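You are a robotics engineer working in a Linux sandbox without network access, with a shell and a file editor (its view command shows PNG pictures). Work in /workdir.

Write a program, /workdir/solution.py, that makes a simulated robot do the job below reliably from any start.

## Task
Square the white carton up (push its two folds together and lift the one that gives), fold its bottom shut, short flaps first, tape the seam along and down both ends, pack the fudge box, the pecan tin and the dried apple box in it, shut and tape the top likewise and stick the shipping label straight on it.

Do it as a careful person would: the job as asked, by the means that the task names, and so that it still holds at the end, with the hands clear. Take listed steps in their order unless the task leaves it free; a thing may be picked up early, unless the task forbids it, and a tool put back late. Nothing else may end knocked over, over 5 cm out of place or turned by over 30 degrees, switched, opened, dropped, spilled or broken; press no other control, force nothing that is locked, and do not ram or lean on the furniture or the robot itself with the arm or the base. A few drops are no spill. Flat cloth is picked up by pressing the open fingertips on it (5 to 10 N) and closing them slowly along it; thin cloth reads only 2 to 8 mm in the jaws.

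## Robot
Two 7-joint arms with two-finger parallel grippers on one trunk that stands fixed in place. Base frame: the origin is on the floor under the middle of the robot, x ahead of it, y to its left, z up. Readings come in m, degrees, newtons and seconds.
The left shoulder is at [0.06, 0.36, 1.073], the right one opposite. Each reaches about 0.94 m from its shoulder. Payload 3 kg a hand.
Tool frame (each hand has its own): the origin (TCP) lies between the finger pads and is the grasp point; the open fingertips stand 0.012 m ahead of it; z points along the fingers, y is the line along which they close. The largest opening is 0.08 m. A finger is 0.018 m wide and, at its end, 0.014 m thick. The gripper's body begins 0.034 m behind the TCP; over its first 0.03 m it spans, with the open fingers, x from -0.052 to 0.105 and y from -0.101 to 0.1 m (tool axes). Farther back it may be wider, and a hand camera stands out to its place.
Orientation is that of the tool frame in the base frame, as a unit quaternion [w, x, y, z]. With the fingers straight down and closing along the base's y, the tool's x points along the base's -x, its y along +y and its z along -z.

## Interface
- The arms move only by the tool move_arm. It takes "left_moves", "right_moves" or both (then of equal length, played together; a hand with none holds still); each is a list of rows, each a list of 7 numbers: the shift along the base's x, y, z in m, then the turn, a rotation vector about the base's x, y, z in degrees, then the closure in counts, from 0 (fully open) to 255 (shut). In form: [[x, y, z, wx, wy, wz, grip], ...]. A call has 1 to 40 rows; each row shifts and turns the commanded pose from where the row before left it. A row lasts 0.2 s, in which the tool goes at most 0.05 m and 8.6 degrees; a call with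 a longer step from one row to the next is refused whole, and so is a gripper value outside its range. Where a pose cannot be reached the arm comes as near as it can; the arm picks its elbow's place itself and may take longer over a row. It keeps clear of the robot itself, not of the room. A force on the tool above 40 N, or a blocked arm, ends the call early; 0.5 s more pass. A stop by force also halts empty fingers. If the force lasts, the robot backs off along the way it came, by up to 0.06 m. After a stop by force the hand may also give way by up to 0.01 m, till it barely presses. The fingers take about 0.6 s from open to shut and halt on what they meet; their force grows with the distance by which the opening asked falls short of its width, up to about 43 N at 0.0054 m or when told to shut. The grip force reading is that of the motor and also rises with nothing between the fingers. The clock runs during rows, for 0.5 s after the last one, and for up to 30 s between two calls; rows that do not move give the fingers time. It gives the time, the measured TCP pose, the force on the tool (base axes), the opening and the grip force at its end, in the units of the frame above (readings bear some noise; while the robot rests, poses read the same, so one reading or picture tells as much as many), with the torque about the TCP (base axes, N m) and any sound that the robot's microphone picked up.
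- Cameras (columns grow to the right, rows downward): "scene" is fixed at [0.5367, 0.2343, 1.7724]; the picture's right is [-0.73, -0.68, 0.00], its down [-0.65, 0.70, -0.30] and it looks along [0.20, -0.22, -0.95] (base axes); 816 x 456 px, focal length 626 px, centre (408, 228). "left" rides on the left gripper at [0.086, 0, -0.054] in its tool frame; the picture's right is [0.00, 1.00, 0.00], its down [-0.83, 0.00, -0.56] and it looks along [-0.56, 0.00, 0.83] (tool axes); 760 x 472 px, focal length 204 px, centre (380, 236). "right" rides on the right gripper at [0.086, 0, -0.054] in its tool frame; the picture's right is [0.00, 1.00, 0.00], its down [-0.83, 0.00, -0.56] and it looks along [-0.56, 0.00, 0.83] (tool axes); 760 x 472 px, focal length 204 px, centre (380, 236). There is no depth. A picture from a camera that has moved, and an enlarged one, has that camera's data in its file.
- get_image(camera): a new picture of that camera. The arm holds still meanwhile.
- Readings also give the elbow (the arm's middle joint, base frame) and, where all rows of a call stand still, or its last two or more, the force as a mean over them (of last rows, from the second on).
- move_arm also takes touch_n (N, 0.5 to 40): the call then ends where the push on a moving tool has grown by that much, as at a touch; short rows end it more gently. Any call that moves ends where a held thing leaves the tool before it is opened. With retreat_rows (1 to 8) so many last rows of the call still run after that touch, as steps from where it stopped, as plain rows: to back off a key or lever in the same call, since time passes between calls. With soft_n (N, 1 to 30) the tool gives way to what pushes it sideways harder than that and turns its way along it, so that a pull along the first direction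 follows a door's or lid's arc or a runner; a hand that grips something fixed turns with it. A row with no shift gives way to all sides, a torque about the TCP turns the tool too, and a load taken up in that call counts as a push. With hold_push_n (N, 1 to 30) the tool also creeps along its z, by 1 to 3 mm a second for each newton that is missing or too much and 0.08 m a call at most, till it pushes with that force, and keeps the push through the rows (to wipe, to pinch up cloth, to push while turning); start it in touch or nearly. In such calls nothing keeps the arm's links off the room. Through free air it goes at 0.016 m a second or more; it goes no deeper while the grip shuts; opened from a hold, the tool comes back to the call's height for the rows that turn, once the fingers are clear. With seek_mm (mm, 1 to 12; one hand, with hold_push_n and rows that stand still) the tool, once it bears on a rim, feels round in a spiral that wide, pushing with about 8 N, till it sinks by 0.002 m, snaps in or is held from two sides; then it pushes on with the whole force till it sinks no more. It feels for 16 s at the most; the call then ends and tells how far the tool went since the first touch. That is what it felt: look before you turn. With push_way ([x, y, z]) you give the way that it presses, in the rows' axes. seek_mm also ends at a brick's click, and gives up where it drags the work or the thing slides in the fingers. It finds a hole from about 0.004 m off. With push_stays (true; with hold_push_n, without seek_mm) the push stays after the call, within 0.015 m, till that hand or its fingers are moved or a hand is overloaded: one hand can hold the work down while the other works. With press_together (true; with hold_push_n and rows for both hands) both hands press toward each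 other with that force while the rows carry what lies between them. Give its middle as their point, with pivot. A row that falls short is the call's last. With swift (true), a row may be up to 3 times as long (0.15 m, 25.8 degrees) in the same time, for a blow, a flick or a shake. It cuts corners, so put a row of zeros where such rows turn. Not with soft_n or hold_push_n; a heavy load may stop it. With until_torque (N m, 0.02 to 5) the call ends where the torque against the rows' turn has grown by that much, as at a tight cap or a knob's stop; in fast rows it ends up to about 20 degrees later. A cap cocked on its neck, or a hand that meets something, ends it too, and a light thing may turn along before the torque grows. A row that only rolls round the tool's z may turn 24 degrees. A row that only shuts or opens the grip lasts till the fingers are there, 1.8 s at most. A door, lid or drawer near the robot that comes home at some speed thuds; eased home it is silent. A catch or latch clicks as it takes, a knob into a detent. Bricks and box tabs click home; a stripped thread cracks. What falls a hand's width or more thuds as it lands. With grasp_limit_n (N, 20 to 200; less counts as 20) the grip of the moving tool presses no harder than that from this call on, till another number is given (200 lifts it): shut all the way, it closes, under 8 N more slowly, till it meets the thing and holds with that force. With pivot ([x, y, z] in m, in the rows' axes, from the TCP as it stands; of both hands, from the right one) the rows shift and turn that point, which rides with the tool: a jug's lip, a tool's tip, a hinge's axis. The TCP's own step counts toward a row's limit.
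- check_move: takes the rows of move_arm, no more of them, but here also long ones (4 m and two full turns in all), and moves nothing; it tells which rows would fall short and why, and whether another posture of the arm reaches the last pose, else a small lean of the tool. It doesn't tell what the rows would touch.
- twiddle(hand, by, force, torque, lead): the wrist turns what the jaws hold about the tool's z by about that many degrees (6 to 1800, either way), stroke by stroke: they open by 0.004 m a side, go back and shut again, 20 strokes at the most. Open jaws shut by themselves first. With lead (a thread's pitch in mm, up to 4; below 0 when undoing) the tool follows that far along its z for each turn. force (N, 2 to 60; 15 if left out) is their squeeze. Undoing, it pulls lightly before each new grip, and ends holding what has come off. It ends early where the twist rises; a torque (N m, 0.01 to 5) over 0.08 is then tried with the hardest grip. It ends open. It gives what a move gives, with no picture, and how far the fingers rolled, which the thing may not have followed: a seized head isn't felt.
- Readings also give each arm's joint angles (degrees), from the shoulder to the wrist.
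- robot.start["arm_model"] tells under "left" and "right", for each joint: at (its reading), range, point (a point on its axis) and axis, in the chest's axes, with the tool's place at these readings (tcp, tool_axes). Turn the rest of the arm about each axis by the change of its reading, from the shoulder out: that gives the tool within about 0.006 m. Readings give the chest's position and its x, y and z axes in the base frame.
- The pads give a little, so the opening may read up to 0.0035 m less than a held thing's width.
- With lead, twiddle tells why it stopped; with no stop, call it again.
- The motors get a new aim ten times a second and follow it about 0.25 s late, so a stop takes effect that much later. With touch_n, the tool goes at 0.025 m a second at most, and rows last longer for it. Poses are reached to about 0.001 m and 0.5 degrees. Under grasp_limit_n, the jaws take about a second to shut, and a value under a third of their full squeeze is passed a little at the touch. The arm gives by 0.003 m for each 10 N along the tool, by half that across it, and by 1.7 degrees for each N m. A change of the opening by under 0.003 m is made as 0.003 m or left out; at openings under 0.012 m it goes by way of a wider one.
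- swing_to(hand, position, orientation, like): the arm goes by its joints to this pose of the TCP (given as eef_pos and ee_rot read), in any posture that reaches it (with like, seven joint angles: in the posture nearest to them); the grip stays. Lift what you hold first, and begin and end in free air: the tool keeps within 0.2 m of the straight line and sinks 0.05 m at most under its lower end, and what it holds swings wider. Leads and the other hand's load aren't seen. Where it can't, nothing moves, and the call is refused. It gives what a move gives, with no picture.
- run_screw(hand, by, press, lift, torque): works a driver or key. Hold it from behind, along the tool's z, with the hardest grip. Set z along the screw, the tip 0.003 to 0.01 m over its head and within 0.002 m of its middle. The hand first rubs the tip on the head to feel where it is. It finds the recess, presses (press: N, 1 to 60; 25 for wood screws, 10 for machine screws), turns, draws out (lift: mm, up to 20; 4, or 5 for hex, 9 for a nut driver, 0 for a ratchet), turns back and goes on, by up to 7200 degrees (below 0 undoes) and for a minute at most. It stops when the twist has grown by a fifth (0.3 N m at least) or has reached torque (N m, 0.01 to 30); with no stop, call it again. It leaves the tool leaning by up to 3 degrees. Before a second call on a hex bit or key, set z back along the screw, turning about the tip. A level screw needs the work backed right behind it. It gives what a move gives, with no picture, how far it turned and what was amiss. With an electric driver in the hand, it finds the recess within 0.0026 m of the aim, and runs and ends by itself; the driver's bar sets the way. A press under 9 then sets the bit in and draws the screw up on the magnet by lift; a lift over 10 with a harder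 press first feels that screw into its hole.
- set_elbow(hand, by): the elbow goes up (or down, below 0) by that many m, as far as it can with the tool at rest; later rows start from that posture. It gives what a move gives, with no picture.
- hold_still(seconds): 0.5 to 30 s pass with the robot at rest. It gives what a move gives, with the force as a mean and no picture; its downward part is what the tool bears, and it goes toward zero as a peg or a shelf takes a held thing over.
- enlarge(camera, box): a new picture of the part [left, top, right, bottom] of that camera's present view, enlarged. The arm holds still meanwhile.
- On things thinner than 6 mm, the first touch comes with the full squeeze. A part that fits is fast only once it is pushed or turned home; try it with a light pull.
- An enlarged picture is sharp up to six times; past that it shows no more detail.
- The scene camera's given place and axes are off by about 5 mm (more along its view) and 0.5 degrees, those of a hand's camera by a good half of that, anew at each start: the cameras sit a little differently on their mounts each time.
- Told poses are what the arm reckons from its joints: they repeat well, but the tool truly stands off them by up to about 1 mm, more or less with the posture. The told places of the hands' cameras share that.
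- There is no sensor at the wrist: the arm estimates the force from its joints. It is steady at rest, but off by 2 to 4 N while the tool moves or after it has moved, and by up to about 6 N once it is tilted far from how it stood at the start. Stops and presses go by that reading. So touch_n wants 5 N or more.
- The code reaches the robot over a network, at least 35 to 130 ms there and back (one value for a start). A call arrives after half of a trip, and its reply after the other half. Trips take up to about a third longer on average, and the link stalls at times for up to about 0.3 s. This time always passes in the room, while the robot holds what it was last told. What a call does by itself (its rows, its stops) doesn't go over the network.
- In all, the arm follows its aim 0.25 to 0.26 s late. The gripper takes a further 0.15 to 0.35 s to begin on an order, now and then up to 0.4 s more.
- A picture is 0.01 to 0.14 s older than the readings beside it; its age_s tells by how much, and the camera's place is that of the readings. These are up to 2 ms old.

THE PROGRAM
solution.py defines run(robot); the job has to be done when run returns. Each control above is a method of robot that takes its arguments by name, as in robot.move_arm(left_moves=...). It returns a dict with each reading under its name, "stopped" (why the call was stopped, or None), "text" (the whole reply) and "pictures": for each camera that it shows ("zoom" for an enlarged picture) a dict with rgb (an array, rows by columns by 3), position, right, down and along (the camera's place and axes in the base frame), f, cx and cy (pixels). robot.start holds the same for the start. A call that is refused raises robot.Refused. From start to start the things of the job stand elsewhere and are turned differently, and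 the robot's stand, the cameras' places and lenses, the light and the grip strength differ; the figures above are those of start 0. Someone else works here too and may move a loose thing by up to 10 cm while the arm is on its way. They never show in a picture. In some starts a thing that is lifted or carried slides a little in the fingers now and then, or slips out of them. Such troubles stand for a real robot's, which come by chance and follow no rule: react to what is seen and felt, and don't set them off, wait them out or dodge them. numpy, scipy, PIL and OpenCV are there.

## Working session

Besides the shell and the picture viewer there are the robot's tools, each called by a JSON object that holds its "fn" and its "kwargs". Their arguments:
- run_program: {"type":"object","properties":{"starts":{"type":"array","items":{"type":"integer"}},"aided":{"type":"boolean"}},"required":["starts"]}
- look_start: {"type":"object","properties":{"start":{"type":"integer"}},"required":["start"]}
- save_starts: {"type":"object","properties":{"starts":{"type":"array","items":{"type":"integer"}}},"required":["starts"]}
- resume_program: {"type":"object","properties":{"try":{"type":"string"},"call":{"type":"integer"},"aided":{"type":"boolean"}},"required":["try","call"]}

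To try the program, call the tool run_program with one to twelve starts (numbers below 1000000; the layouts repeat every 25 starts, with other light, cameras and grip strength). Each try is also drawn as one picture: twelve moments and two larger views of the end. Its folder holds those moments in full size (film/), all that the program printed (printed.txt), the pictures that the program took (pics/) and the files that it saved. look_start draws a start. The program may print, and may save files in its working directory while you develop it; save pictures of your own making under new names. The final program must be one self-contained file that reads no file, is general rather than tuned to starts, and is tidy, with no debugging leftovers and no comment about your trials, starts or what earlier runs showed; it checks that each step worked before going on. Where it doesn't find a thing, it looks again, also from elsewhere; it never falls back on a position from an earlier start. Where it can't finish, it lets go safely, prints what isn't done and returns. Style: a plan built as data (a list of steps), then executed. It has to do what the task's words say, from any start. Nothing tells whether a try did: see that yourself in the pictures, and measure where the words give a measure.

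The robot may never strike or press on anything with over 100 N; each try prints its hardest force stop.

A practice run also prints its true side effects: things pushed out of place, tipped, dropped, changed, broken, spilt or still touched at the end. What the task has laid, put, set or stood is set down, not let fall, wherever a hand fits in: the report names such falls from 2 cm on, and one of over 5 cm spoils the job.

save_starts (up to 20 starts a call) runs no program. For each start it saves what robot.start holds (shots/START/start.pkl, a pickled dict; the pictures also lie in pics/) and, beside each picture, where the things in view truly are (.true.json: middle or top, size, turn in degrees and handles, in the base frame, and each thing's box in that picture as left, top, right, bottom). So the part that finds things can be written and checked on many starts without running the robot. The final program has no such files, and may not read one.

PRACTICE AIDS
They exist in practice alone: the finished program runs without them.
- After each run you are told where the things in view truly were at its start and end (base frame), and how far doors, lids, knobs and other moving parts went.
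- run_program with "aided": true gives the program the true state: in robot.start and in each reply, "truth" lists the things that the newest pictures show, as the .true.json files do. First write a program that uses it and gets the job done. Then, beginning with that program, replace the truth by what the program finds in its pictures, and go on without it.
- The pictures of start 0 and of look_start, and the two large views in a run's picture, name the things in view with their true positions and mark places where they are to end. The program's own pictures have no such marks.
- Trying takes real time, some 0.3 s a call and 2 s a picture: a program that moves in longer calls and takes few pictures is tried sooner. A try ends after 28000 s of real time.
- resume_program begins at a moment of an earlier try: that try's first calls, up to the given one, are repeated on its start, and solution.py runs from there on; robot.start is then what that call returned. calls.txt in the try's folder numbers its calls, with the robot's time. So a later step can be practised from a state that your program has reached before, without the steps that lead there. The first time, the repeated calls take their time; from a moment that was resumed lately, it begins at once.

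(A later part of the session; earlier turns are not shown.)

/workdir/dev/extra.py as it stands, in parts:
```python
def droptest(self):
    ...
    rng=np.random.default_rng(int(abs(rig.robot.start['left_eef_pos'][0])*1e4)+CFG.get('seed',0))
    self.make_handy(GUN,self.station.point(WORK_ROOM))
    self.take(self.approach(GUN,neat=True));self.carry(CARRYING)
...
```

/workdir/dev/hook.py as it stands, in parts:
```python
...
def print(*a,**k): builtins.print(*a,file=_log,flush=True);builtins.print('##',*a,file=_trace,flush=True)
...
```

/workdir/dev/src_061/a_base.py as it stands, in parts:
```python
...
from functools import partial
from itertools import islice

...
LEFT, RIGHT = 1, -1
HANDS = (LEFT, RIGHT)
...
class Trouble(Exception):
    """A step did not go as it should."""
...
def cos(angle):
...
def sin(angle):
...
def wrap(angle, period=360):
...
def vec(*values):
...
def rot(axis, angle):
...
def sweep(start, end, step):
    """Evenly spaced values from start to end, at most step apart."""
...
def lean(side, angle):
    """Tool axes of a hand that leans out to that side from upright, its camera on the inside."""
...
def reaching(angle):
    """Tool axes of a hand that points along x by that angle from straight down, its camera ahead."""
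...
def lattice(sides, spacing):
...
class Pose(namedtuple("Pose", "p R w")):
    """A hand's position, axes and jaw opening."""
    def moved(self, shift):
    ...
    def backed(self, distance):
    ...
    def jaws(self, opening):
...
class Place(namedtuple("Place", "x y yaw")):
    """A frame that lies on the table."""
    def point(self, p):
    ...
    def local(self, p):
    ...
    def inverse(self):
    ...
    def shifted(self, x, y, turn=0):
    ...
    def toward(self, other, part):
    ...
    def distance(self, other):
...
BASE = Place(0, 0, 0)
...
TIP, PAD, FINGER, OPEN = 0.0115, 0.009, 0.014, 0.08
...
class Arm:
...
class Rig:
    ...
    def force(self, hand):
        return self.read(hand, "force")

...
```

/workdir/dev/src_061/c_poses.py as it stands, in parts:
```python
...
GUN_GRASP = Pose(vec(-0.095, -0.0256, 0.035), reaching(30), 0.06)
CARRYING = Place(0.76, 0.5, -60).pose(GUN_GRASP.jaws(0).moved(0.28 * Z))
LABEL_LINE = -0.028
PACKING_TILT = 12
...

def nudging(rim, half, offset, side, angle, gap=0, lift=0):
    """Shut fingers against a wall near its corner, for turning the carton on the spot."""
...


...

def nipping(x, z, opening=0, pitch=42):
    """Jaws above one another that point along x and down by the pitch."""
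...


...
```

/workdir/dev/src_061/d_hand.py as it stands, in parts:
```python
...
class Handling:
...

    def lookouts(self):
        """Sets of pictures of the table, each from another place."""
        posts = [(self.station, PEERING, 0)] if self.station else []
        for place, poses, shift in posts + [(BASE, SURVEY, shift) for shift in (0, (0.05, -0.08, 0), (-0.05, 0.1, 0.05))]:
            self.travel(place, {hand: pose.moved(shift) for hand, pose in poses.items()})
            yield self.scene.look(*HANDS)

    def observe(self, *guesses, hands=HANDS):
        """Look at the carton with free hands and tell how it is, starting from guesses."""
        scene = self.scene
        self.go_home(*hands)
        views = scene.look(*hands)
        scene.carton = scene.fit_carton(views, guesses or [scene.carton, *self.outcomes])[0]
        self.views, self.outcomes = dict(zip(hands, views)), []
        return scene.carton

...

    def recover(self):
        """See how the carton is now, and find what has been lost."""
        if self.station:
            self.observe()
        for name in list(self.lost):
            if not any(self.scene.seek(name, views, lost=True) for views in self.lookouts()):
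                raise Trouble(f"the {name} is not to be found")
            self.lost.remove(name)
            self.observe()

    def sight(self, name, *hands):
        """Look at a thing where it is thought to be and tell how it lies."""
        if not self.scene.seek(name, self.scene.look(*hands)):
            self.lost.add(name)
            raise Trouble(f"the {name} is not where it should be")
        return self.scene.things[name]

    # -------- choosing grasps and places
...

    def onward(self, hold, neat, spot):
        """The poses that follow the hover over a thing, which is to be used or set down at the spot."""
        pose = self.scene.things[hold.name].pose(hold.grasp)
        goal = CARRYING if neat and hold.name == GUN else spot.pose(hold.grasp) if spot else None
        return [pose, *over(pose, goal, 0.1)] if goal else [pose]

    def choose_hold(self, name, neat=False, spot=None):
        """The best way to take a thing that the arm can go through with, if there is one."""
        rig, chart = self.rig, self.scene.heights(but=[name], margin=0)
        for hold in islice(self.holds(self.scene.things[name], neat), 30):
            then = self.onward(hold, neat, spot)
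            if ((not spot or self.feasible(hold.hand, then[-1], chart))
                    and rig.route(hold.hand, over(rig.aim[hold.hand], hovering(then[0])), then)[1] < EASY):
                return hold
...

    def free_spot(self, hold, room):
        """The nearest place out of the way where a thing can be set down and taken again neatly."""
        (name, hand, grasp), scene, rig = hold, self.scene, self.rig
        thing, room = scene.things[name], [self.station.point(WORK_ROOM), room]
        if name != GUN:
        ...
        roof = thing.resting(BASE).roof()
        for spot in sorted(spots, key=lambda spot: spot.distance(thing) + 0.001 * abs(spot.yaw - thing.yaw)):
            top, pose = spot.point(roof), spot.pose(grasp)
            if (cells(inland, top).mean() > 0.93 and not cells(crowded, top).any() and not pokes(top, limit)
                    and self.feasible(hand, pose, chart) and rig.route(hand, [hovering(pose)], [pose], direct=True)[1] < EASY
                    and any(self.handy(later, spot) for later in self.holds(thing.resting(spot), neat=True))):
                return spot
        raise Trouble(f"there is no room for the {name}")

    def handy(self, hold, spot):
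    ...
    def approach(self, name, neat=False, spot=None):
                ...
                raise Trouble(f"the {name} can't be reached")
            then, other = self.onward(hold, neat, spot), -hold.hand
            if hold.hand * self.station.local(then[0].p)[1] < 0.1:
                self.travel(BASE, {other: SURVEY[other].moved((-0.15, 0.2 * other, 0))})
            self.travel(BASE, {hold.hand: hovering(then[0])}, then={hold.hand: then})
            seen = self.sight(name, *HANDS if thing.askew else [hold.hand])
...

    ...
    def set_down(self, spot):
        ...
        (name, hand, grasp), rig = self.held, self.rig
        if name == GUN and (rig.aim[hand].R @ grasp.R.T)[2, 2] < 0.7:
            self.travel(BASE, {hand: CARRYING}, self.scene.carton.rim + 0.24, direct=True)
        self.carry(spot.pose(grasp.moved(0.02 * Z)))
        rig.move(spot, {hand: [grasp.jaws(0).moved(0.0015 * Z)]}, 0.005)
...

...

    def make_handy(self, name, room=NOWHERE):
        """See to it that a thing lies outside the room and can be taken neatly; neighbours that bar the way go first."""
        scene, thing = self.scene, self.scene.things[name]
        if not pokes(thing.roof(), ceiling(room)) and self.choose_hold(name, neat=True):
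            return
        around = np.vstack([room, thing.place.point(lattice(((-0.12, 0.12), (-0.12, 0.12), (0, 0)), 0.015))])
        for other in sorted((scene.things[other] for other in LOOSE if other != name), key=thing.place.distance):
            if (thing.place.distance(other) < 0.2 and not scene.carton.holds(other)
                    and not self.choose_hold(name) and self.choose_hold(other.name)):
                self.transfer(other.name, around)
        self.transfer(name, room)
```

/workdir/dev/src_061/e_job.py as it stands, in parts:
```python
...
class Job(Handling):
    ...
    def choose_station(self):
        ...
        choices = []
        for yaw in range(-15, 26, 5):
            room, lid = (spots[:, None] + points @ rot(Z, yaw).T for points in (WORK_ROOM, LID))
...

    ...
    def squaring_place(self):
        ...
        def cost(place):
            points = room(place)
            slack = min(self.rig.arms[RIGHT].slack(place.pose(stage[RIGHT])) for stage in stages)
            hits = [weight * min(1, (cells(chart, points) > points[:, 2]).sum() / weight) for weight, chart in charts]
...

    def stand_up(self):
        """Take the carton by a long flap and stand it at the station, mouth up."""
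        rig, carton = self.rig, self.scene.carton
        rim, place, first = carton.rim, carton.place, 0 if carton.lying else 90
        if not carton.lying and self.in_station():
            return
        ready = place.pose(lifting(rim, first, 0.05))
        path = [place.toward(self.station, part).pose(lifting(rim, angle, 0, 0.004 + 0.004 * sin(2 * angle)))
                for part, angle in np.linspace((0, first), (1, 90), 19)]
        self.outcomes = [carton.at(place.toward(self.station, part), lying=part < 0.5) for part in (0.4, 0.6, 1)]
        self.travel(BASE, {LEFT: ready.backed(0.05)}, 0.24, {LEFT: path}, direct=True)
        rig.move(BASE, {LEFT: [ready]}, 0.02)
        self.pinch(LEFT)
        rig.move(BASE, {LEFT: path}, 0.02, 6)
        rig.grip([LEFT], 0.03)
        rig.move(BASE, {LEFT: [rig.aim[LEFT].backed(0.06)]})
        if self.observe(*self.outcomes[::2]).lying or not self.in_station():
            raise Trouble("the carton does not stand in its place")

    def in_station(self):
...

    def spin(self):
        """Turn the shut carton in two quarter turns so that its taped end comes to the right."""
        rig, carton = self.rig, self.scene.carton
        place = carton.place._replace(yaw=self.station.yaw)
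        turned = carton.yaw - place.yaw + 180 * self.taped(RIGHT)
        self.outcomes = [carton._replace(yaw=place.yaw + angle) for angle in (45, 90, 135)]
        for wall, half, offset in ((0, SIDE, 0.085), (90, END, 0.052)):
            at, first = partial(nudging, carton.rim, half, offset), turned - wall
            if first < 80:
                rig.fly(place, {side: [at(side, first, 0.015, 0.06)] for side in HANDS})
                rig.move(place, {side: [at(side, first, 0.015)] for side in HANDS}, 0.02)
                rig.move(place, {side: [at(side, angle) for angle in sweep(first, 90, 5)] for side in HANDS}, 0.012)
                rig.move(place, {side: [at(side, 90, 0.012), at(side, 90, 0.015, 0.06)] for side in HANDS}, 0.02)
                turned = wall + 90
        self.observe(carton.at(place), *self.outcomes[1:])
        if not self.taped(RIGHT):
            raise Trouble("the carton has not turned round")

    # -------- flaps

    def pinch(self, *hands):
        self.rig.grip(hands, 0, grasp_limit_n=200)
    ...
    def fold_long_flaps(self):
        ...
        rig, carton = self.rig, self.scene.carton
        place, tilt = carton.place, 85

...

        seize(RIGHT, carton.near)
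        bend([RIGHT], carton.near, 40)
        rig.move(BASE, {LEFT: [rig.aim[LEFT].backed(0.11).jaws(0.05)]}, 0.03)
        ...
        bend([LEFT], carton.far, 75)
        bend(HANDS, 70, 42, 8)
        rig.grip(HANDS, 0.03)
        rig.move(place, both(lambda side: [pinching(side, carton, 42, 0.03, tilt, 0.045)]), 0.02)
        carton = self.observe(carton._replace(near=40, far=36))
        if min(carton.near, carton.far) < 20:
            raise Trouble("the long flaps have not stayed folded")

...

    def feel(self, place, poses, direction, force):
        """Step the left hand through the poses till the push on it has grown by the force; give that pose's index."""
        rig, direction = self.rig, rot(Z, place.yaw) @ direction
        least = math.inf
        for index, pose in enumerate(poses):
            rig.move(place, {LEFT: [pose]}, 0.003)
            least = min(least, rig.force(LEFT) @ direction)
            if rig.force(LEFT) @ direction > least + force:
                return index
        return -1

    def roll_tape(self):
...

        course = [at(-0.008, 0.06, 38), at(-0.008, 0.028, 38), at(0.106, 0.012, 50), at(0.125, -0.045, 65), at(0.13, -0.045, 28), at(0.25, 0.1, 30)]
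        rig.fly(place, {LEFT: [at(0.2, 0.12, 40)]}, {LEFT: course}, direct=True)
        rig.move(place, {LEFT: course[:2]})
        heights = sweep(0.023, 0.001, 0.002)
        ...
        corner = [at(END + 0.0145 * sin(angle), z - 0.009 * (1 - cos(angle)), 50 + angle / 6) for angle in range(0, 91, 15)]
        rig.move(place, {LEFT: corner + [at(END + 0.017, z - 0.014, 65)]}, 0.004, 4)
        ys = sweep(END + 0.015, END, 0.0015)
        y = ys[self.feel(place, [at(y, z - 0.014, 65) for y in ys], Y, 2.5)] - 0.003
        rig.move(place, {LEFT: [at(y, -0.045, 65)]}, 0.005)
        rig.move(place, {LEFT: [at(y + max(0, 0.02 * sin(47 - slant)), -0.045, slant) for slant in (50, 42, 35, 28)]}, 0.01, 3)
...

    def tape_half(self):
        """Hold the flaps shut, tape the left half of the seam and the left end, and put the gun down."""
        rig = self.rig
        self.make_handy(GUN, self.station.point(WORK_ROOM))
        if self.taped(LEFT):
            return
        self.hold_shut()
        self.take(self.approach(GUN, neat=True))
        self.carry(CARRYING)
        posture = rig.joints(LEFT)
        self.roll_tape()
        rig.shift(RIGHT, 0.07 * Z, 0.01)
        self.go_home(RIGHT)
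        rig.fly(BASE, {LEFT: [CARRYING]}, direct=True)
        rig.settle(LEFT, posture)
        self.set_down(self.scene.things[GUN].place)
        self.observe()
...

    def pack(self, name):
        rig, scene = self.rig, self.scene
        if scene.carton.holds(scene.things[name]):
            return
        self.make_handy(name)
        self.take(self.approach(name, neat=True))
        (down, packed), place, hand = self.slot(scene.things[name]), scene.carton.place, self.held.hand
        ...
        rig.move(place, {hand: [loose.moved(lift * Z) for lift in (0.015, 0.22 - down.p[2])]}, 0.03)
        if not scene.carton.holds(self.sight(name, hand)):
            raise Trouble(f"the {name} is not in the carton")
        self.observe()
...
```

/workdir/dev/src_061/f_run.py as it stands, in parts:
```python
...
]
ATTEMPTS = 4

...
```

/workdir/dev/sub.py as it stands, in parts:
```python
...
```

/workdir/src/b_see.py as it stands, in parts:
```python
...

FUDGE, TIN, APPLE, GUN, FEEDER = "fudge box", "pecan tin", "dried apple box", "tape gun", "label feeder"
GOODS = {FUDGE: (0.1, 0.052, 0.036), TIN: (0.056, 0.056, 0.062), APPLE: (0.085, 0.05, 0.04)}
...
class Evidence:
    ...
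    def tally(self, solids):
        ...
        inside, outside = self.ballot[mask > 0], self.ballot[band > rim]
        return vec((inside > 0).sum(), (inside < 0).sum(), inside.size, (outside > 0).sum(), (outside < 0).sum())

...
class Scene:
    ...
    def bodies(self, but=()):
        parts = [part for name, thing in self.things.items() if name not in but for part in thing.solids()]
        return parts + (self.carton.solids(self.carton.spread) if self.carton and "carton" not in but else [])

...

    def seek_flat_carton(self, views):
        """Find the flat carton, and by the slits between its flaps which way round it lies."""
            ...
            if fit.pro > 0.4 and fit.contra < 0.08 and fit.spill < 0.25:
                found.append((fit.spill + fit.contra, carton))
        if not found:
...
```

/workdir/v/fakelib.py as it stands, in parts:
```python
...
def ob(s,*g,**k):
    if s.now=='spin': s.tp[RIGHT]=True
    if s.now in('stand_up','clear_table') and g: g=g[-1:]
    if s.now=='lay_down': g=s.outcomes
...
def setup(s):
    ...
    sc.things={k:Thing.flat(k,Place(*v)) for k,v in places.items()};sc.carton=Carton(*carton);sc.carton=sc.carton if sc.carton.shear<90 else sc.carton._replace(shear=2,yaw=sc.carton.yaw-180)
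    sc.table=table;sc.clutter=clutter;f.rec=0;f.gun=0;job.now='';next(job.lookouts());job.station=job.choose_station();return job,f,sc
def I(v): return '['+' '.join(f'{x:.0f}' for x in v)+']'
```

```bash
cd /workdir && cat > v/t2.py <<'E'
exec(open('dev/sub.py').read())
# ---- seeing
sub('b','''(outside > 0).sum(), (outside < 0).sum())''','''(outside > 0).sum(), (outside < 0).sum() + 0.2 * outside.size)''')
sub('b','found.append((fit.spill + fit.contra, carton))','found.append((fit.spill + fit.contra - fit.pro, carton))')
sub('b','''    def seek_flat_carton(self''','''    def seek_carton(self, views, guesses):
        """Find the carton near one of the guesses and note how it is; tell whether it was found."""
        carton, fit = self.fit_carton(views, guesses)
        found = fit.pro > 0.08 + 3 * fit.contra
        if found:
            self.carton = carton
        return found

    def seek_lost_carton(self, views):
        spots = self.peaks(views, self.ballots(views, votes([WHITE]), CARTON), 0.07, 0.15, None)
        return any(self.seek_carton(views, [self.carton.at(Place(*spot, self.carton.yaw + turn)) for turn in (-45, 0, 45, 90)])
                   for spot in sorted(spots, key=self.carton.place.distance))

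    def seek_flat_carton(self''')
sub('b','FUDGE, TIN, APPLE, GUN, FEEDER = "fudge box", "pecan tin", "dried apple box", "tape gun", "label feeder"','CARTON, FUDGE, TIN, APPLE, GUN, FEEDER = "carton", "fudge box", "pecan tin", "dried apple box", "tape gun", "label feeder"')
for f in 'bde':
    p=path(f);s=open(p).read();s=s.replace('"carton"','CARTON').replace('= CARTON, "fudge','= "carton", "fudge');open(p,'w').write(s)
sub('a','''        return self.read(hand, "force")''','''        return self.read(hand, "mean force")''')
# ---- poses
sub('c','''CARRYING = Place(0.76, 0.5, -60).pose(GUN_GRASP.jaws(0).moved(0.28 * Z))
''','')
redef('c','grasps','''
def gun_grasps(gun, neat):
    """Poses for taking the gun as it lies on either side at the origin, best first: by the handle, then by the roller."""
    mirror = vec(1, cos(GUN_RESTS[gun.stance][0]), 1)
    if neat:
        return [GUN_GRASP._replace(p=GUN_GRASP.p * mirror)]
    return [Pose(GUN_GRASP.p * mirror + offset * X, rot(X, roll) @ rot(Z, turn) @ reaching(tilt), 0.06) for roll in (0, 12, -12)
            for offset in (0.015, -0.02, -0.06) for turn, tilt in ((180, -8), (180, 20), (0, 30), (0, 5))] + [
        Pose(ROLLER * mirror + 0.016 * Z, rot(Z, turn) @ reaching(tilt), 0.06) for tilt in (15, 35, 50) for turn in range(-90, 271, 20)]


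def grasps(thing, neat):
    """Poses for taking a thing that rests at the origin, best first. Jaws that close askew turn it to their line."""
    if thing.name == GUN:
        return gun_grasps(thing, neat)
    length, width, height = thing.size
    slants = [(PACKING_TILT, 0, 0, 0)] if neat else [
        (tilt, roll, offset, skew) for skew in (0, 28, -28) for roll in (0, 12, -12, 22, -22, 30, -30)
        for tilt in (PACKING_TILT, 0, 25, 38, -12, 50) for offset in sorted({0, min(0, width - length) / 2, max(0, length - width) / 2}, key=abs)]
    turns = sorted(range(0, 360, max(15, thing.period)), key=lambda turn: abs(wrap(thing.yaw + turn + 20)))
    return [Pose(vec(offset, 0, height - (0 if neat else 0.005)), rot(Z, skew) @ rot(X, roll) @ reaching(tilt),
                 OPEN if skew else min(width + 0.022, OPEN)).turned(rot(Z, turn)) for tilt, roll, offset, skew in slants for turn in turns]
''','')
sub('c','''def nudging(''','''def sliding(side, carton, gap):
    """A hand on a long flap of the spread carton, or on an end wall of another; it has hold where the gap is below zero."""
    if carton.spread:
        return pinching(side, carton, carton.far if side == LEFT else carton.near, 0.04 * (gap >= 0), 72, max(0, gap))
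    return tip_at(vec(0, side * (END + gap), carton.rim - 0.014), lean(side, 79), PAD, 0.06)


def nudging(''')
sub('c','''def nipping(''','''def passing(roll=0):
    """The left hand as it holds the gun up, and the right one at the handle's end, rolled round it."""
    left = Place(0.66, 0.1, -30).pose(rolling(0, 0.28, -15))
    axes = left.R @ GUN_GRASP.R.T
    end = vec(HANDLE[0, 0] + 0.008, *HANDLE.mean(axis=0)[1:])
    return left, Pose(left.p + axes @ (end - GUN_GRASP.p), axes @ rot(X, roll) @ reaching(90), 0)


def nipping(''')
# ---- handling
redef('d','lookouts','''
    def lookouts(self):
        """Ever more pictures of the table, from one place after another."""
        views = []
        if self.station:
            self.travel(self.station, PEERING)
            views += self.scene.look(*HANDS)
        for shift in (0, (0.05, -0.08, 0), (-0.05, 0.1, 0.05)):
            self.travel(BASE, {hand: pose.moved(shift) for hand, pose in SURVEY.items()})
            views += self.scene.look(*HANDS)
            yield views
''')
sub('d','''        scene.carton = scene.fit_carton(views, guesses or [scene.carton, *self.outcomes])[0]
''','''        if not scene.seek_carton(views, guesses or [scene.carton, *self.outcomes]):
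            self.lost.add(CARTON)
            raise Trouble("the carton is not where it should be")
''')
redef('d','recover','''
    def recover(self):
        """See how the carton is now, and find what has been lost."""
        scene = self.scene
        if CARTON in self.lost:
            self.search(CARTON, scene.seek_lost_carton)
        elif self.station:
            self.observe()
        for name in list(self.lost):
            self.search(name, partial(scene.seek, name, lost=True))

    def search(self, name, seek):
        if not any(map(seek, self.lookouts())):
            raise Trouble(f"the {name} is not to be found")
        self.lost.remove(name)
        self.observe()
''')
redef('d','onward','''
    def onward(self, hold, neat, spot):
        """The poses that follow the hover over a thing, which is to be used or set down at the spot."""
        thing = self.scene.things[hold.name]
        pose = thing.pose(hold.grasp)
        if neat and hold.name == GUN:
            return [pose, passing()[0] if thing.stance else self.station.pose(rolling(0.19, self.scene.carton.rim + 0.05, 40))]
        return [pose, *over(pose, spot.pose(hold.grasp), 0.1)] if spot else [pose]
''')
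sub('d','''        for spot in sorted(spots, key=lambda spot: spot.distance(thing) + 0.001 * abs(spot.yaw - thing.yaw)):
            top, pose = spot.point(roof), spot.pose(grasp)
            if (cells(inland, top).mean() > 0.93 and not cells(crowded, top).any() and not pokes(top, limit)
                    and self.feasible(hand, pose, chart) and rig.route(hand, [hovering(pose)], [pose], direct=True)[1] < EASY
                    and any(self.handy(later, spot) for later in self.holds(thing.resting(spot), neat=True))):
                return spot
        raise Trouble(f"there is no room for the {name}")
''','''        makeshift = None
        for spot in sorted(spots, key=lambda spot: spot.distance(thing) + 0.001 * abs(spot.yaw - thing.yaw)):
            top, pose = spot.point(roof), spot.pose(grasp)
            if (arm.slack(pose) > 0 and cells(inland, top).mean() > 0.93 and not cells(crowded, top).any() and not pokes(top, limit)
                    and self.feasible(hand, pose, chart) and rig.route(hand, [hovering(pose)], [pose], direct=True)[1] < EASY):
                if any(self.handy(later, spot) for later in self.holds(thing.resting(spot), neat=True)):
                    return spot
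                if not makeshift and spot.distance(arm.shoulder) < 0.72 and spot.distance(thing) + 0.001 * abs(spot.yaw - thing.yaw) > 0.08:
                    makeshift = spot
        if not makeshift:
            raise Trouble(f"there is no room for the {name}")
        return makeshift
''')
sub('d','''can be set down and taken again neatly."""''','''can be set down and taken again neatly, or failing that, taken in any way."""''')
sub('d','''        thing, room = scene.things[name], [self.station''','''        thing, arm, room = scene.things[name], rig.arms[hand], [self.station''')
redef('d','carry','''
    def carry(self, goal, then=()):
        """Take what is held to a pose of the hand, as low as the things on the way allow."""
        (name, hand, grasp), start = self.held, self.rig.aim[self.held.hand]
        roof, chart = self.scene.things[name].resting(BASE).roof(), self.scene.heights(but=[name], margin=0.02)
        bulk = np.vstack([(np.vstack([roof, roof * (1, 1, 0)]) - grasp.p) @ grasp.R, HAND_POINTS])

        def clear(height):
            ends = [pose.moved(max(0, height - pose.p[2]) * Z) for pose in (start, goal)]
            points = np.vstack([bulk @ pose.R.T + pose.p for pose in ends[:1] + between(*ends)])
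            return (points[:, 2] > cells(chart, points) + 0.025).all()

        self.travel(BASE, {hand: goal.jaws(0)}, next(filter(clear, sweep(0.05, 0.5, 0.01)), 0.5), {hand: then}, direct=name == GUN)
        self.check_held()
''')
sub('d','''        if name == GUN and (rig.aim[hand].R @ grasp.R.T)[2, 2] < 0.7:
            self.travel(BASE, {hand: CARRYING}, self.scene.carton.rim + 0.24, direct=True)
''','')
redef('d','make_handy','''
    def make_handy(self, name, room=NOWHERE):
        """See to it that a thing lies outside the room and can be taken neatly."""
        for _ in range(3):
            if not pokes(self.scene.things[name].roof(), ceiling(room)) and self.choose_hold(name, neat=True):
                return
            self.uncover(name, room)
            self.transfer(name, room)

    def uncover(self, name, room):
        """Move away the neighbours that bar the way to a thing."""
        scene, thing = self.scene, self.scene.things[name]
        around = thing.place.point(lattice(((-0.12, 0.12), (-0.12, 0.12), (0, 0)), 0.015))
        beside = pokes(scene.carton.place.point(LID), ceiling(around)) and not scene.carton.lying and not scene.carton.holds(thing)
        if beside and not self.choose_hold(name):
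            self.slide(self.place_off(thing))
        for other in sorted((scene.things[other] for other in LOOSE if other != name), key=thing.place.distance):
            if (thing.place.distance(other) < 0.2 and not scene.carton.holds(other)
                    and not self.choose_hold(name) and self.choose_hold(other.name)):
                self.transfer(other.name, np.vstack([room, around]))

    # -------- shifting the carton

    def pinch(self, *hands):
        self.rig.grip(hands, 0, grasp_limit_n=200)
        if not all(0.0015 < self.rig.opening(hand) < 0.007 for hand in hands):
            raise Trouble("the flap is not between the fingers")

    def contents(self):
        return [name for name in GOODS if self.scene.carton.holds(self.scene.things[name])]

    def place_off(self, thing):
        """The place farthest from the thing that the carton can be slid to."""
        carton, chart = self.scene.carton, self.scene.heights(but=[CARTON, *self.contents()], margin=0)
        bare = (chart == 0) & (depth(self.scene.table) > 0.01)
        places = [carton.place.shifted(x, y) for x, y, _ in lattice(((-0.03, 0.09), (-0.15, 0.15), (0, 0)), 0.03)]
        return max((place for place in places
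                    if all(cells(bare, carton.place.toward(place, part).point(LID)).all() for part in (0.5, 1))
                    and all(self.feasible(side, place.pose(sliding(side, carton, 0.03)), chart) for side in HANDS)),
                   key=thing.place.distance, default=carton.place)

    def slide(self, goal):
        """Take the standing carton between both hands and slide it to the goal."""
        rig, carton, things = self.rig, self.scene.carton, self.scene.things
        start, contents = carton.place, self.contents()
        steps = both(lambda side: [sliding(side, carton, gap).moved(lift * Z) for gap, lift in ((0.04, 0.07), (0.03, 0.02), (0.01, 0))])
        held = both(lambda side: sliding(side, carton, -0.007))
        self.outcomes = [carton.at(goal)]
        rig.fly(start, both(lambda side: steps[side][:1]), steps, direct=True)
        rig.move(start, steps, 0.02)
        rig.move(start, both(lambda side: [sliding(side, carton, 0), held[side]]), 0.004)
        if carton.spread:
            self.pinch(*HANDS)
        rig.move(BASE, both(lambda side: [start.toward(goal, part).pose(held[side].moved(0.004 * Z)) for part in sweep(0, 1, 0.2)]), 0.012)
        rig.move(goal, both(lambda side: [held[side], sliding(side, carton, 0)]), 0.004)
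        rig.grip(HANDS, steps[LEFT][0].w)
        for name in contents:
            things[name] = things[name].at(goal.shifted(*start.inverse.shifted(*things[name].place)))
        rig.move(goal, both(lambda side: steps[side][::-1]), 0.02)
        self.observe(carton.at(goal))

    def centre(self):
        """See to it that the standing carton is at the station."""
        for _ in range(2):
            carton = self.scene.carton
            if self.station.distance(carton) > 0.025 or abs(carton.yaw - self.station.yaw) > 8:
                self.slide(self.station)

    # -------- righting a fallen gun

    def tip_gun_over(self):
        """Tip the gun from its edge onto a side, the proper one if there is room."""
        rig, scene, gun = self.rig, self.scene, self.scene.things[GUN]
        chart, proper = scene.heights(but=[GUN], margin=0.005), sin(GUN_RESTS[gun.stance][0])
        bare = (chart == 0) & (depth(scene.table) > 0.01)
        sides = sorted((proper, -proper), key=lambda side: not cells(bare, gun.place.point(0.11 * side * Y)))
        for side, tilt, turn, hand in product(sides, (20, 40, 60), range(0, 360, 30), HANDS):
            stroke = [gun.pose(Pose(vec(0, side * y, 0.095), rot(Z, turn) @ reaching(tilt), 0)) for y in (-0.06, 0.03)]
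            if (all(self.feasible(hand, pose, chart) for pose in stroke) and self.feasible(hand, stroke[0], scene.heights(margin=0))
                    and rig.route(hand, over(rig.aim[hand], stroke[0]), stroke)[1] < EASY):
                self.make_way(hand, stroke[0])
                self.travel(BASE, {hand: stroke[0].moved(0.06 * Z)}, then={hand: stroke})
                self.lost.add(GUN)
                rig.move(BASE, {hand: stroke}, 0.008)
                self.recover()
                return
        raise Trouble("the tape gun can't be tipped over")

    def roll_gun_over(self):
        """Hold the gun up, and let the right hand roll it round by the end of its handle."""
        rig, gun = self.rig, self.scene.things[GUN]
        left, turn = passing()[0], [passing(roll)[1] for roll in sweep(0, 180, 30)]
        self.make_way(LEFT, left)
        self.take(self.approach(GUN, neat=True))
        self.carry(left)
        self.travel(BASE, {RIGHT: turn[0].backed(0.08).jaws(0.06)}, then={RIGHT: turn})
        rig.move(BASE, {RIGHT: [turn[0].jaws(0.06)]}, 0.015)
        self.lost.add(GUN)
        self.hand_over(LEFT, 0.07)
        rig.move(BASE, {RIGHT: turn})
        rig.move(BASE, {LEFT: [left.jaws(0.06)]}, 0.015)
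        self.hand_over(RIGHT, 0.08)
        self.make_way(LEFT, left)
        self.held, self.scene.things[GUN] = Hold(GUN, LEFT, GUN_GRASP), gun._replace(stance=0)
        self.set_down(gun.place.shifted(0, -2 * GUN_GRASP.p[1]))
        self.recover()

    def hand_over(self, giver, distance):
        rig = self.rig
        rig.grip([-giver], 0, grasp_limit_n=200)
        if rig.opening(-giver) < 0.015:
            raise Trouble("the tape gun is not in the other hand")
        rig.grip([giver], 0.06)
        rig.move(BASE, {giver: [rig.aim[giver].backed(distance)]}, 0.02)

    def ready_gun(self):
        """See to it that the gun lies on its proper side, handy and out of the way."""
        for _ in range(3):
            if self.scene.things[GUN].stance > 1:
                self.tip_gun_over()
                continue
            self.make_handy(GUN, self.station.point(WORK_ROOM))
            if not self.scene.things[GUN].stance:
                return
            self.roll_gun_over()
        raise Trouble("the tape gun does not lie on its proper side")
''')
sub('d','''            then, other = self.onward(hold, neat, spot), -hold.hand
            if hold.hand * self.station.local(then[0].p)[1] < 0.1:
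                self.travel(BASE, {other: SURVEY[other].moved((-0.15, 0.2 * other, 0))})
''','''            then = self.onward(hold, neat, spot)
            self.make_way(hold.hand, then[0])
''')
sub('d','''    def lookouts(''','''    def make_way(self, hand, pose):
        """Take the other hand aside if this one is to come near its half of the table."""
        if hand * self.station.local(pose.p)[1] < 0.1:
            self.travel(BASE, {-hand: SURVEY[-hand].moved((-0.15, -0.2 * hand, 0))})

    def lookouts(''')
sub('a','from itertools import islice','from itertools import islice, product')
# ---- job
sub('e','for yaw in range(-15, 26, 5):','for yaw in range(-15, 6, 5):')
sub('e','''slack = min(self.rig.arms[RIGHT].slack(place.pose(stage[RIGHT])) for stage in stages)''','''slack = min(self.rig.arms[side].slack(place.pose(stage[side])) for stage in stages for side in HANDS)''')
redef('e','stand_up','''
    def stand_up(self):
        """Take the carton by a long flap and stand it at the station, mouth up."""
        rig, carton = self.rig, self.scene.carton
        if carton.lying:
            rim, place = carton.rim, carton.place
            ready = place.pose(lifting(rim, 0, 0.05))
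            path = [place.toward(self.station, angle / 90).pose(lifting(rim, angle, 0, 0.004 + 0.004 * sin(2 * angle))) for angle in sweep(0, 90, 5)]
            self.outcomes = [carton.at(place.toward(self.station, part), lying=part < 0.5) for part in (0.4, 0.6, 1)]
            self.travel(BASE, {LEFT: ready.backed(0.05)}, 0.24, {LEFT: path}, direct=True)
            rig.move(BASE, {LEFT: [ready]}, 0.02)
            self.pinch(LEFT)
            rig.move(BASE, {LEFT: path}, 0.02, 6)
            rig.grip([LEFT], 0.03)
            rig.move(BASE, {LEFT: [rig.aim[LEFT].backed(0.06)]})
            if self.observe(*self.outcomes[::2]).lying:
                raise Trouble("the carton has not stood up")
        self.centre()
''')
redef('e','in_station','')
redef('e','pinch','')
redef('e','spin','''
    def spin(self):
        """Turn the shut carton by quarter turns till its taped end has come to the right."""
        rig, scene = self.rig, self.scene
        for _ in range(6):
            turned = (scene.carton.yaw - self.station.yaw + 15) % 180 - 15
            carton = scene.carton = scene.carton._replace(yaw=self.station.yaw + turned)
            if turned < 25 and self.taped(RIGHT):
                return
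            wall, half, offset = (0, SIDE, 0.085) if turned < 75 else (90, END, 0.052)
            place, at, first = carton.place._replace(yaw=self.station.yaw), partial(nudging, carton.rim, half, offset), turned - wall
            self.outcomes = [carton._replace(yaw=place.yaw + wall + angle) for angle in (45, 90)]
            rig.fly(place, {side: [at(side, first, 0.015, 0.06)] for side in HANDS})
            rig.move(place, {side: [at(side, first, 0.015)] for side in HANDS}, 0.02)
            if max(rig.give(side)[2] for side in HANDS) > 0.008:
                raise Trouble("a finger has come down on the carton")
            rig.move(place, {side: [at(side, angle) for angle in sweep(first, 90, 5)] for side in HANDS}, 0.012)
            rig.move(place, {side: [at(side, 90, 0.012), at(side, 90, 0.015, 0.06)] for side in HANDS}, 0.02)
            self.observe(self.outcomes[1])
        raise Trouble("the carton has not turned round")
''')
sub('e','''        bend(HANDS, 70, 42, 8)
        rig.grip(HANDS, 0.03)
        rig.move(place, both(lambda side: [pinching(side, carton, 42, 0.03, tilt, 0.045)]), 0.02)
        carton = self.observe(carton._replace(near=40, far=36))
        if min(carton.near, carton.far) < 20:
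''','''        bend(HANDS, 70, 50, 8)
        release(RIGHT)
        rig.fly(place, {RIGHT: [holding(rim, 0.1, OPEN, 0.06), holding(rim, 0.07, OPEN).moved(-0.007 * X)]})
        rig.move(place, {RIGHT: [holding(rim, 0.05, OPEN).moved(-0.007 * X), holding(rim, 0.036, OPEN)]}, 0.005)
        release(LEFT)
        rig.move(place, {RIGHT: [holding(rim, 0.03, OPEN), holding(rim, 0.012, 0.05), holding(rim, 0, 0.03)]}, 0.004)
        rig.move(place, {RIGHT: [holding(rim, 0.08, 0.05)]}, 0.012)
        carton = self.observe(carton._replace(near=47, far=45))
        if min(carton.near, carton.far) < 30:
''')
sub('e','''        seize(RIGHT, carton.near)
''','''        def release(side):
            rig.grip([side], 0.03)
            rig.move(place, {side: [pinching(side, carton, 45, 0.03, tilt, 0.045)]}, 0.02)

        seize(RIGHT, carton.near)
''')
sub('e','place, tilt = carton.place, 85','place, rim, tilt = carton.place, carton.rim, 85')
redef('e','feel','''
    def feel(self, place, poses, direction, force):
        """Step the left hand through the poses till the push on it has grown by the force; give that pose's index."""
        rig, direction, pushes = self.rig, rot(Z, place.yaw) @ direction, []
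        for index, pose in enumerate(poses):
            rig.move(place, {LEFT: [pose] * 3}, 0.003)
            pushes.append(rig.force(LEFT) @ direction)
            if pushes[-1] > np.mean(sorted(pushes)[:2]) + force:
                return index
        return -1
''')
sub('e','''        course = [at(-0.008, 0.06, 38), at(-0.008, 0.028, 38), at(0.106, 0.012, 50), at(0.125, -0.045, 65), at(0.13, -0.045, 28), at(0.25, 0.1, 30)]
        rig.fly(place, {LEFT: [at(0.2, 0.12, 40)]}, {LEFT: course}, direct=True)
''','''        course = [at(-0.008, 0.05, 38), at(-0.008, 0.028, 38), at(0.106, 0.012, 50), at(0.125, -0.045, 65), at(0.13, -0.045, 28), at(0.21, -0.03, 35)]
        self.carry(place.pose(at(0.19, 0.05, 40)), [place.pose(pose) for pose in course])
''')
sub('e','''corner + [at(END + 0.017, z - 0.014, 65)]''','''corner + [at(END + 0.019, z - 0.014, 65)]''')
sub('e','''        ys = sweep(END + 0.015, END, 0.0015)
        y = ys[self.feel(place, [at(y, z - 0.014, 65) for y in ys], Y, 2.5)] - 0.003
''','''        ys = sweep(END + 0.017, END - 0.007, 0.0015)
        y = ys[self.feel(place, [at(y, z - 0.014, 65) for y in ys], Y, 4)] - 0.002
''')
redef('e','tape_half','''
    def tape_half(self):
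        """Hold the flaps shut, tape the left half of the seam and the left end, and put the gun down."""
        self.ready_gun()
        self.centre()
        if self.taped(LEFT):
            return
        self.hold_shut()
        self.take(self.approach(GUN, neat=True))
        self.roll_tape()
        self.set_down(self.scene.things[GUN].place)
        self.rig.shift(RIGHT, 0.07 * Z, 0.01)
        self.observe()
        if not self.taped(LEFT):
            raise Trouble("the tape has not stuck")
''')
sub('e','''        if scene.carton.holds(scene.things[name]):
            return
        self.make_handy(name)
''','''        if self.packed(scene.things[name]):
            return
        self.make_handy(name)
        self.centre()
''')
sub('e','''        if not scene.carton.holds(self.sight(name, hand)):
            raise Trouble(f"the {name} is not in the carton")''','''        if not self.packed(self.sight(name, hand)):
            raise Trouble(f"the {name} is not down in the carton")''')
sub('e','''    def pack(self''','''    def packed(self, thing):
        return self.scene.carton.holds(thing) and thing.roof()[:, 2].max() < ON_BOTTOM - 0.005

    def pack(self''')
sub('f','ATTEMPTS = 4','ATTEMPTS = 6')
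E
python3 - < v/t2.py && python3 mk.py final && cat > v/t1.py <<'E'
exec(open('v/fakelib.py').read())
job,f,sc=setup(4);rig=job.rig;job.go_home(*HANDS);res=[]
ql=[rig.arms[1].follow(line([rig.aim[1],Place(*p).pose(GUN_GRASP)]),rig.joints(1))[0] for p in [(.8,.5,-50),(.75,.65,-30)]];pl=[Place(*p).pose(GUN_GRASP) for p in [(.8,.5,-50),(.75,.65,-30)]]
job.travel(BASE,{-1:SURVEY[-1].moved((-.15,-.2,0))})
for x,y,yaw,sl in product((.6,.66),(.05,.15),(-60,-45,-30,-15,0),(0,-15,-30)):
    left=Place(x,y,yaw).pose(rolling(0,.27,sl));axes=left.R@GUN_GRASP.R.T;end=vec(HANDLE[0,0]+.008,*HANDLE.mean(axis=0)[1:])
    Ls=[rig.arms[1].follow(line([p,left,left.backed(.07),left]),q) for p,q in zip(pl,ql)];sl_=max(l[1] for l in Ls)
    if sl_>1: continue
    for a,b in((0,180),(0,-180),(180,0),(-180,0)):
        T=[Pose(left.p+axes@(end-GUN_GRASP.p),axes@rot(X,r)@reaching(90),0) for r in sweep(a,b,30)]
        P,st=rig.route(-1,[T[0].backed(.08)],T);q=rig.arms[-1].follow(P+T[:1],rig.joints(-1))[0];q2=rig.arms[-1].follow(line(T),q)[0]
        res.append((st+sl_,-round(min(rig.arms[-1].margin(q),rig.arms[-1].margin(q2),*[rig.arms[1].margin(l[0]) for l in Ls])),x,y,yaw,sl,a,b,I(Ls[0][0]),I(q),I(q2),round(rig.arms[-1].slack(T[0].backed(.08)),3)))
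for r in sorted(res)[:14]: print(*r)
E
python3 - < v/t1.py
```

```text
214.5852668641183 -27 0.66 0.05 -30 0 0 -180 [-84 1 112 124 -13 -4 11] [12 38 49 41 -30 109 74] [14 36 43 41 -26 108 -107] -0.078
259.8152654066069 -27 0.66 0.05 -30 0 -180 0 [-84 1 112 124 -13 -4 11] [15 36 41 41 -24 108 -107] [14 36 42 41 -25 108 73] -0.078
621.203984867034 0 0.66 0.15 -30 0 0 -180 [-106 13 129 133 -3 -4 -8] [9 25 46 72 -20 93 87] [40 73 2 8 -2 132 -111] -0.124
731.8578379743127 0 0.66 0.05 -30 0 180 0 [-84 1 112 124 -13 -4 11] [-141 -97 -2 76 61 177 117] [-141 -49 142 15 32 119 58] -0.078
790.519910279727 0 0.66 0.15 -30 0 180 0 [-106 13 129 133 -3 -4 -8] [20 30 32 54 -17 95 -101] [-2 92 133 56 -77 140 -207] -0.124
822.5604248708828 -27 0.66 0.15 -30 0 -180 0 [-106 13 129 133 -3 -4 -8] [20 30 32 54 -17 95 -101] [44 42 -18 35 15 109 66] -0.124
950.3287114814592 0 0.66 0.05 -30 0 0 180 [-84 1 112 124 -13 -4 11] [12 38 49 41 -30 109 74] [37 97 -162 51 109 177 117] -0.078
1064.9947728749105 0 0.66 0.15 -30 0 0 180 [-106 13 129 133 -3 -4 -8] [9 25 46 72 -20 93 87] [63 89 -123 50 64 162 117] -0.124
```

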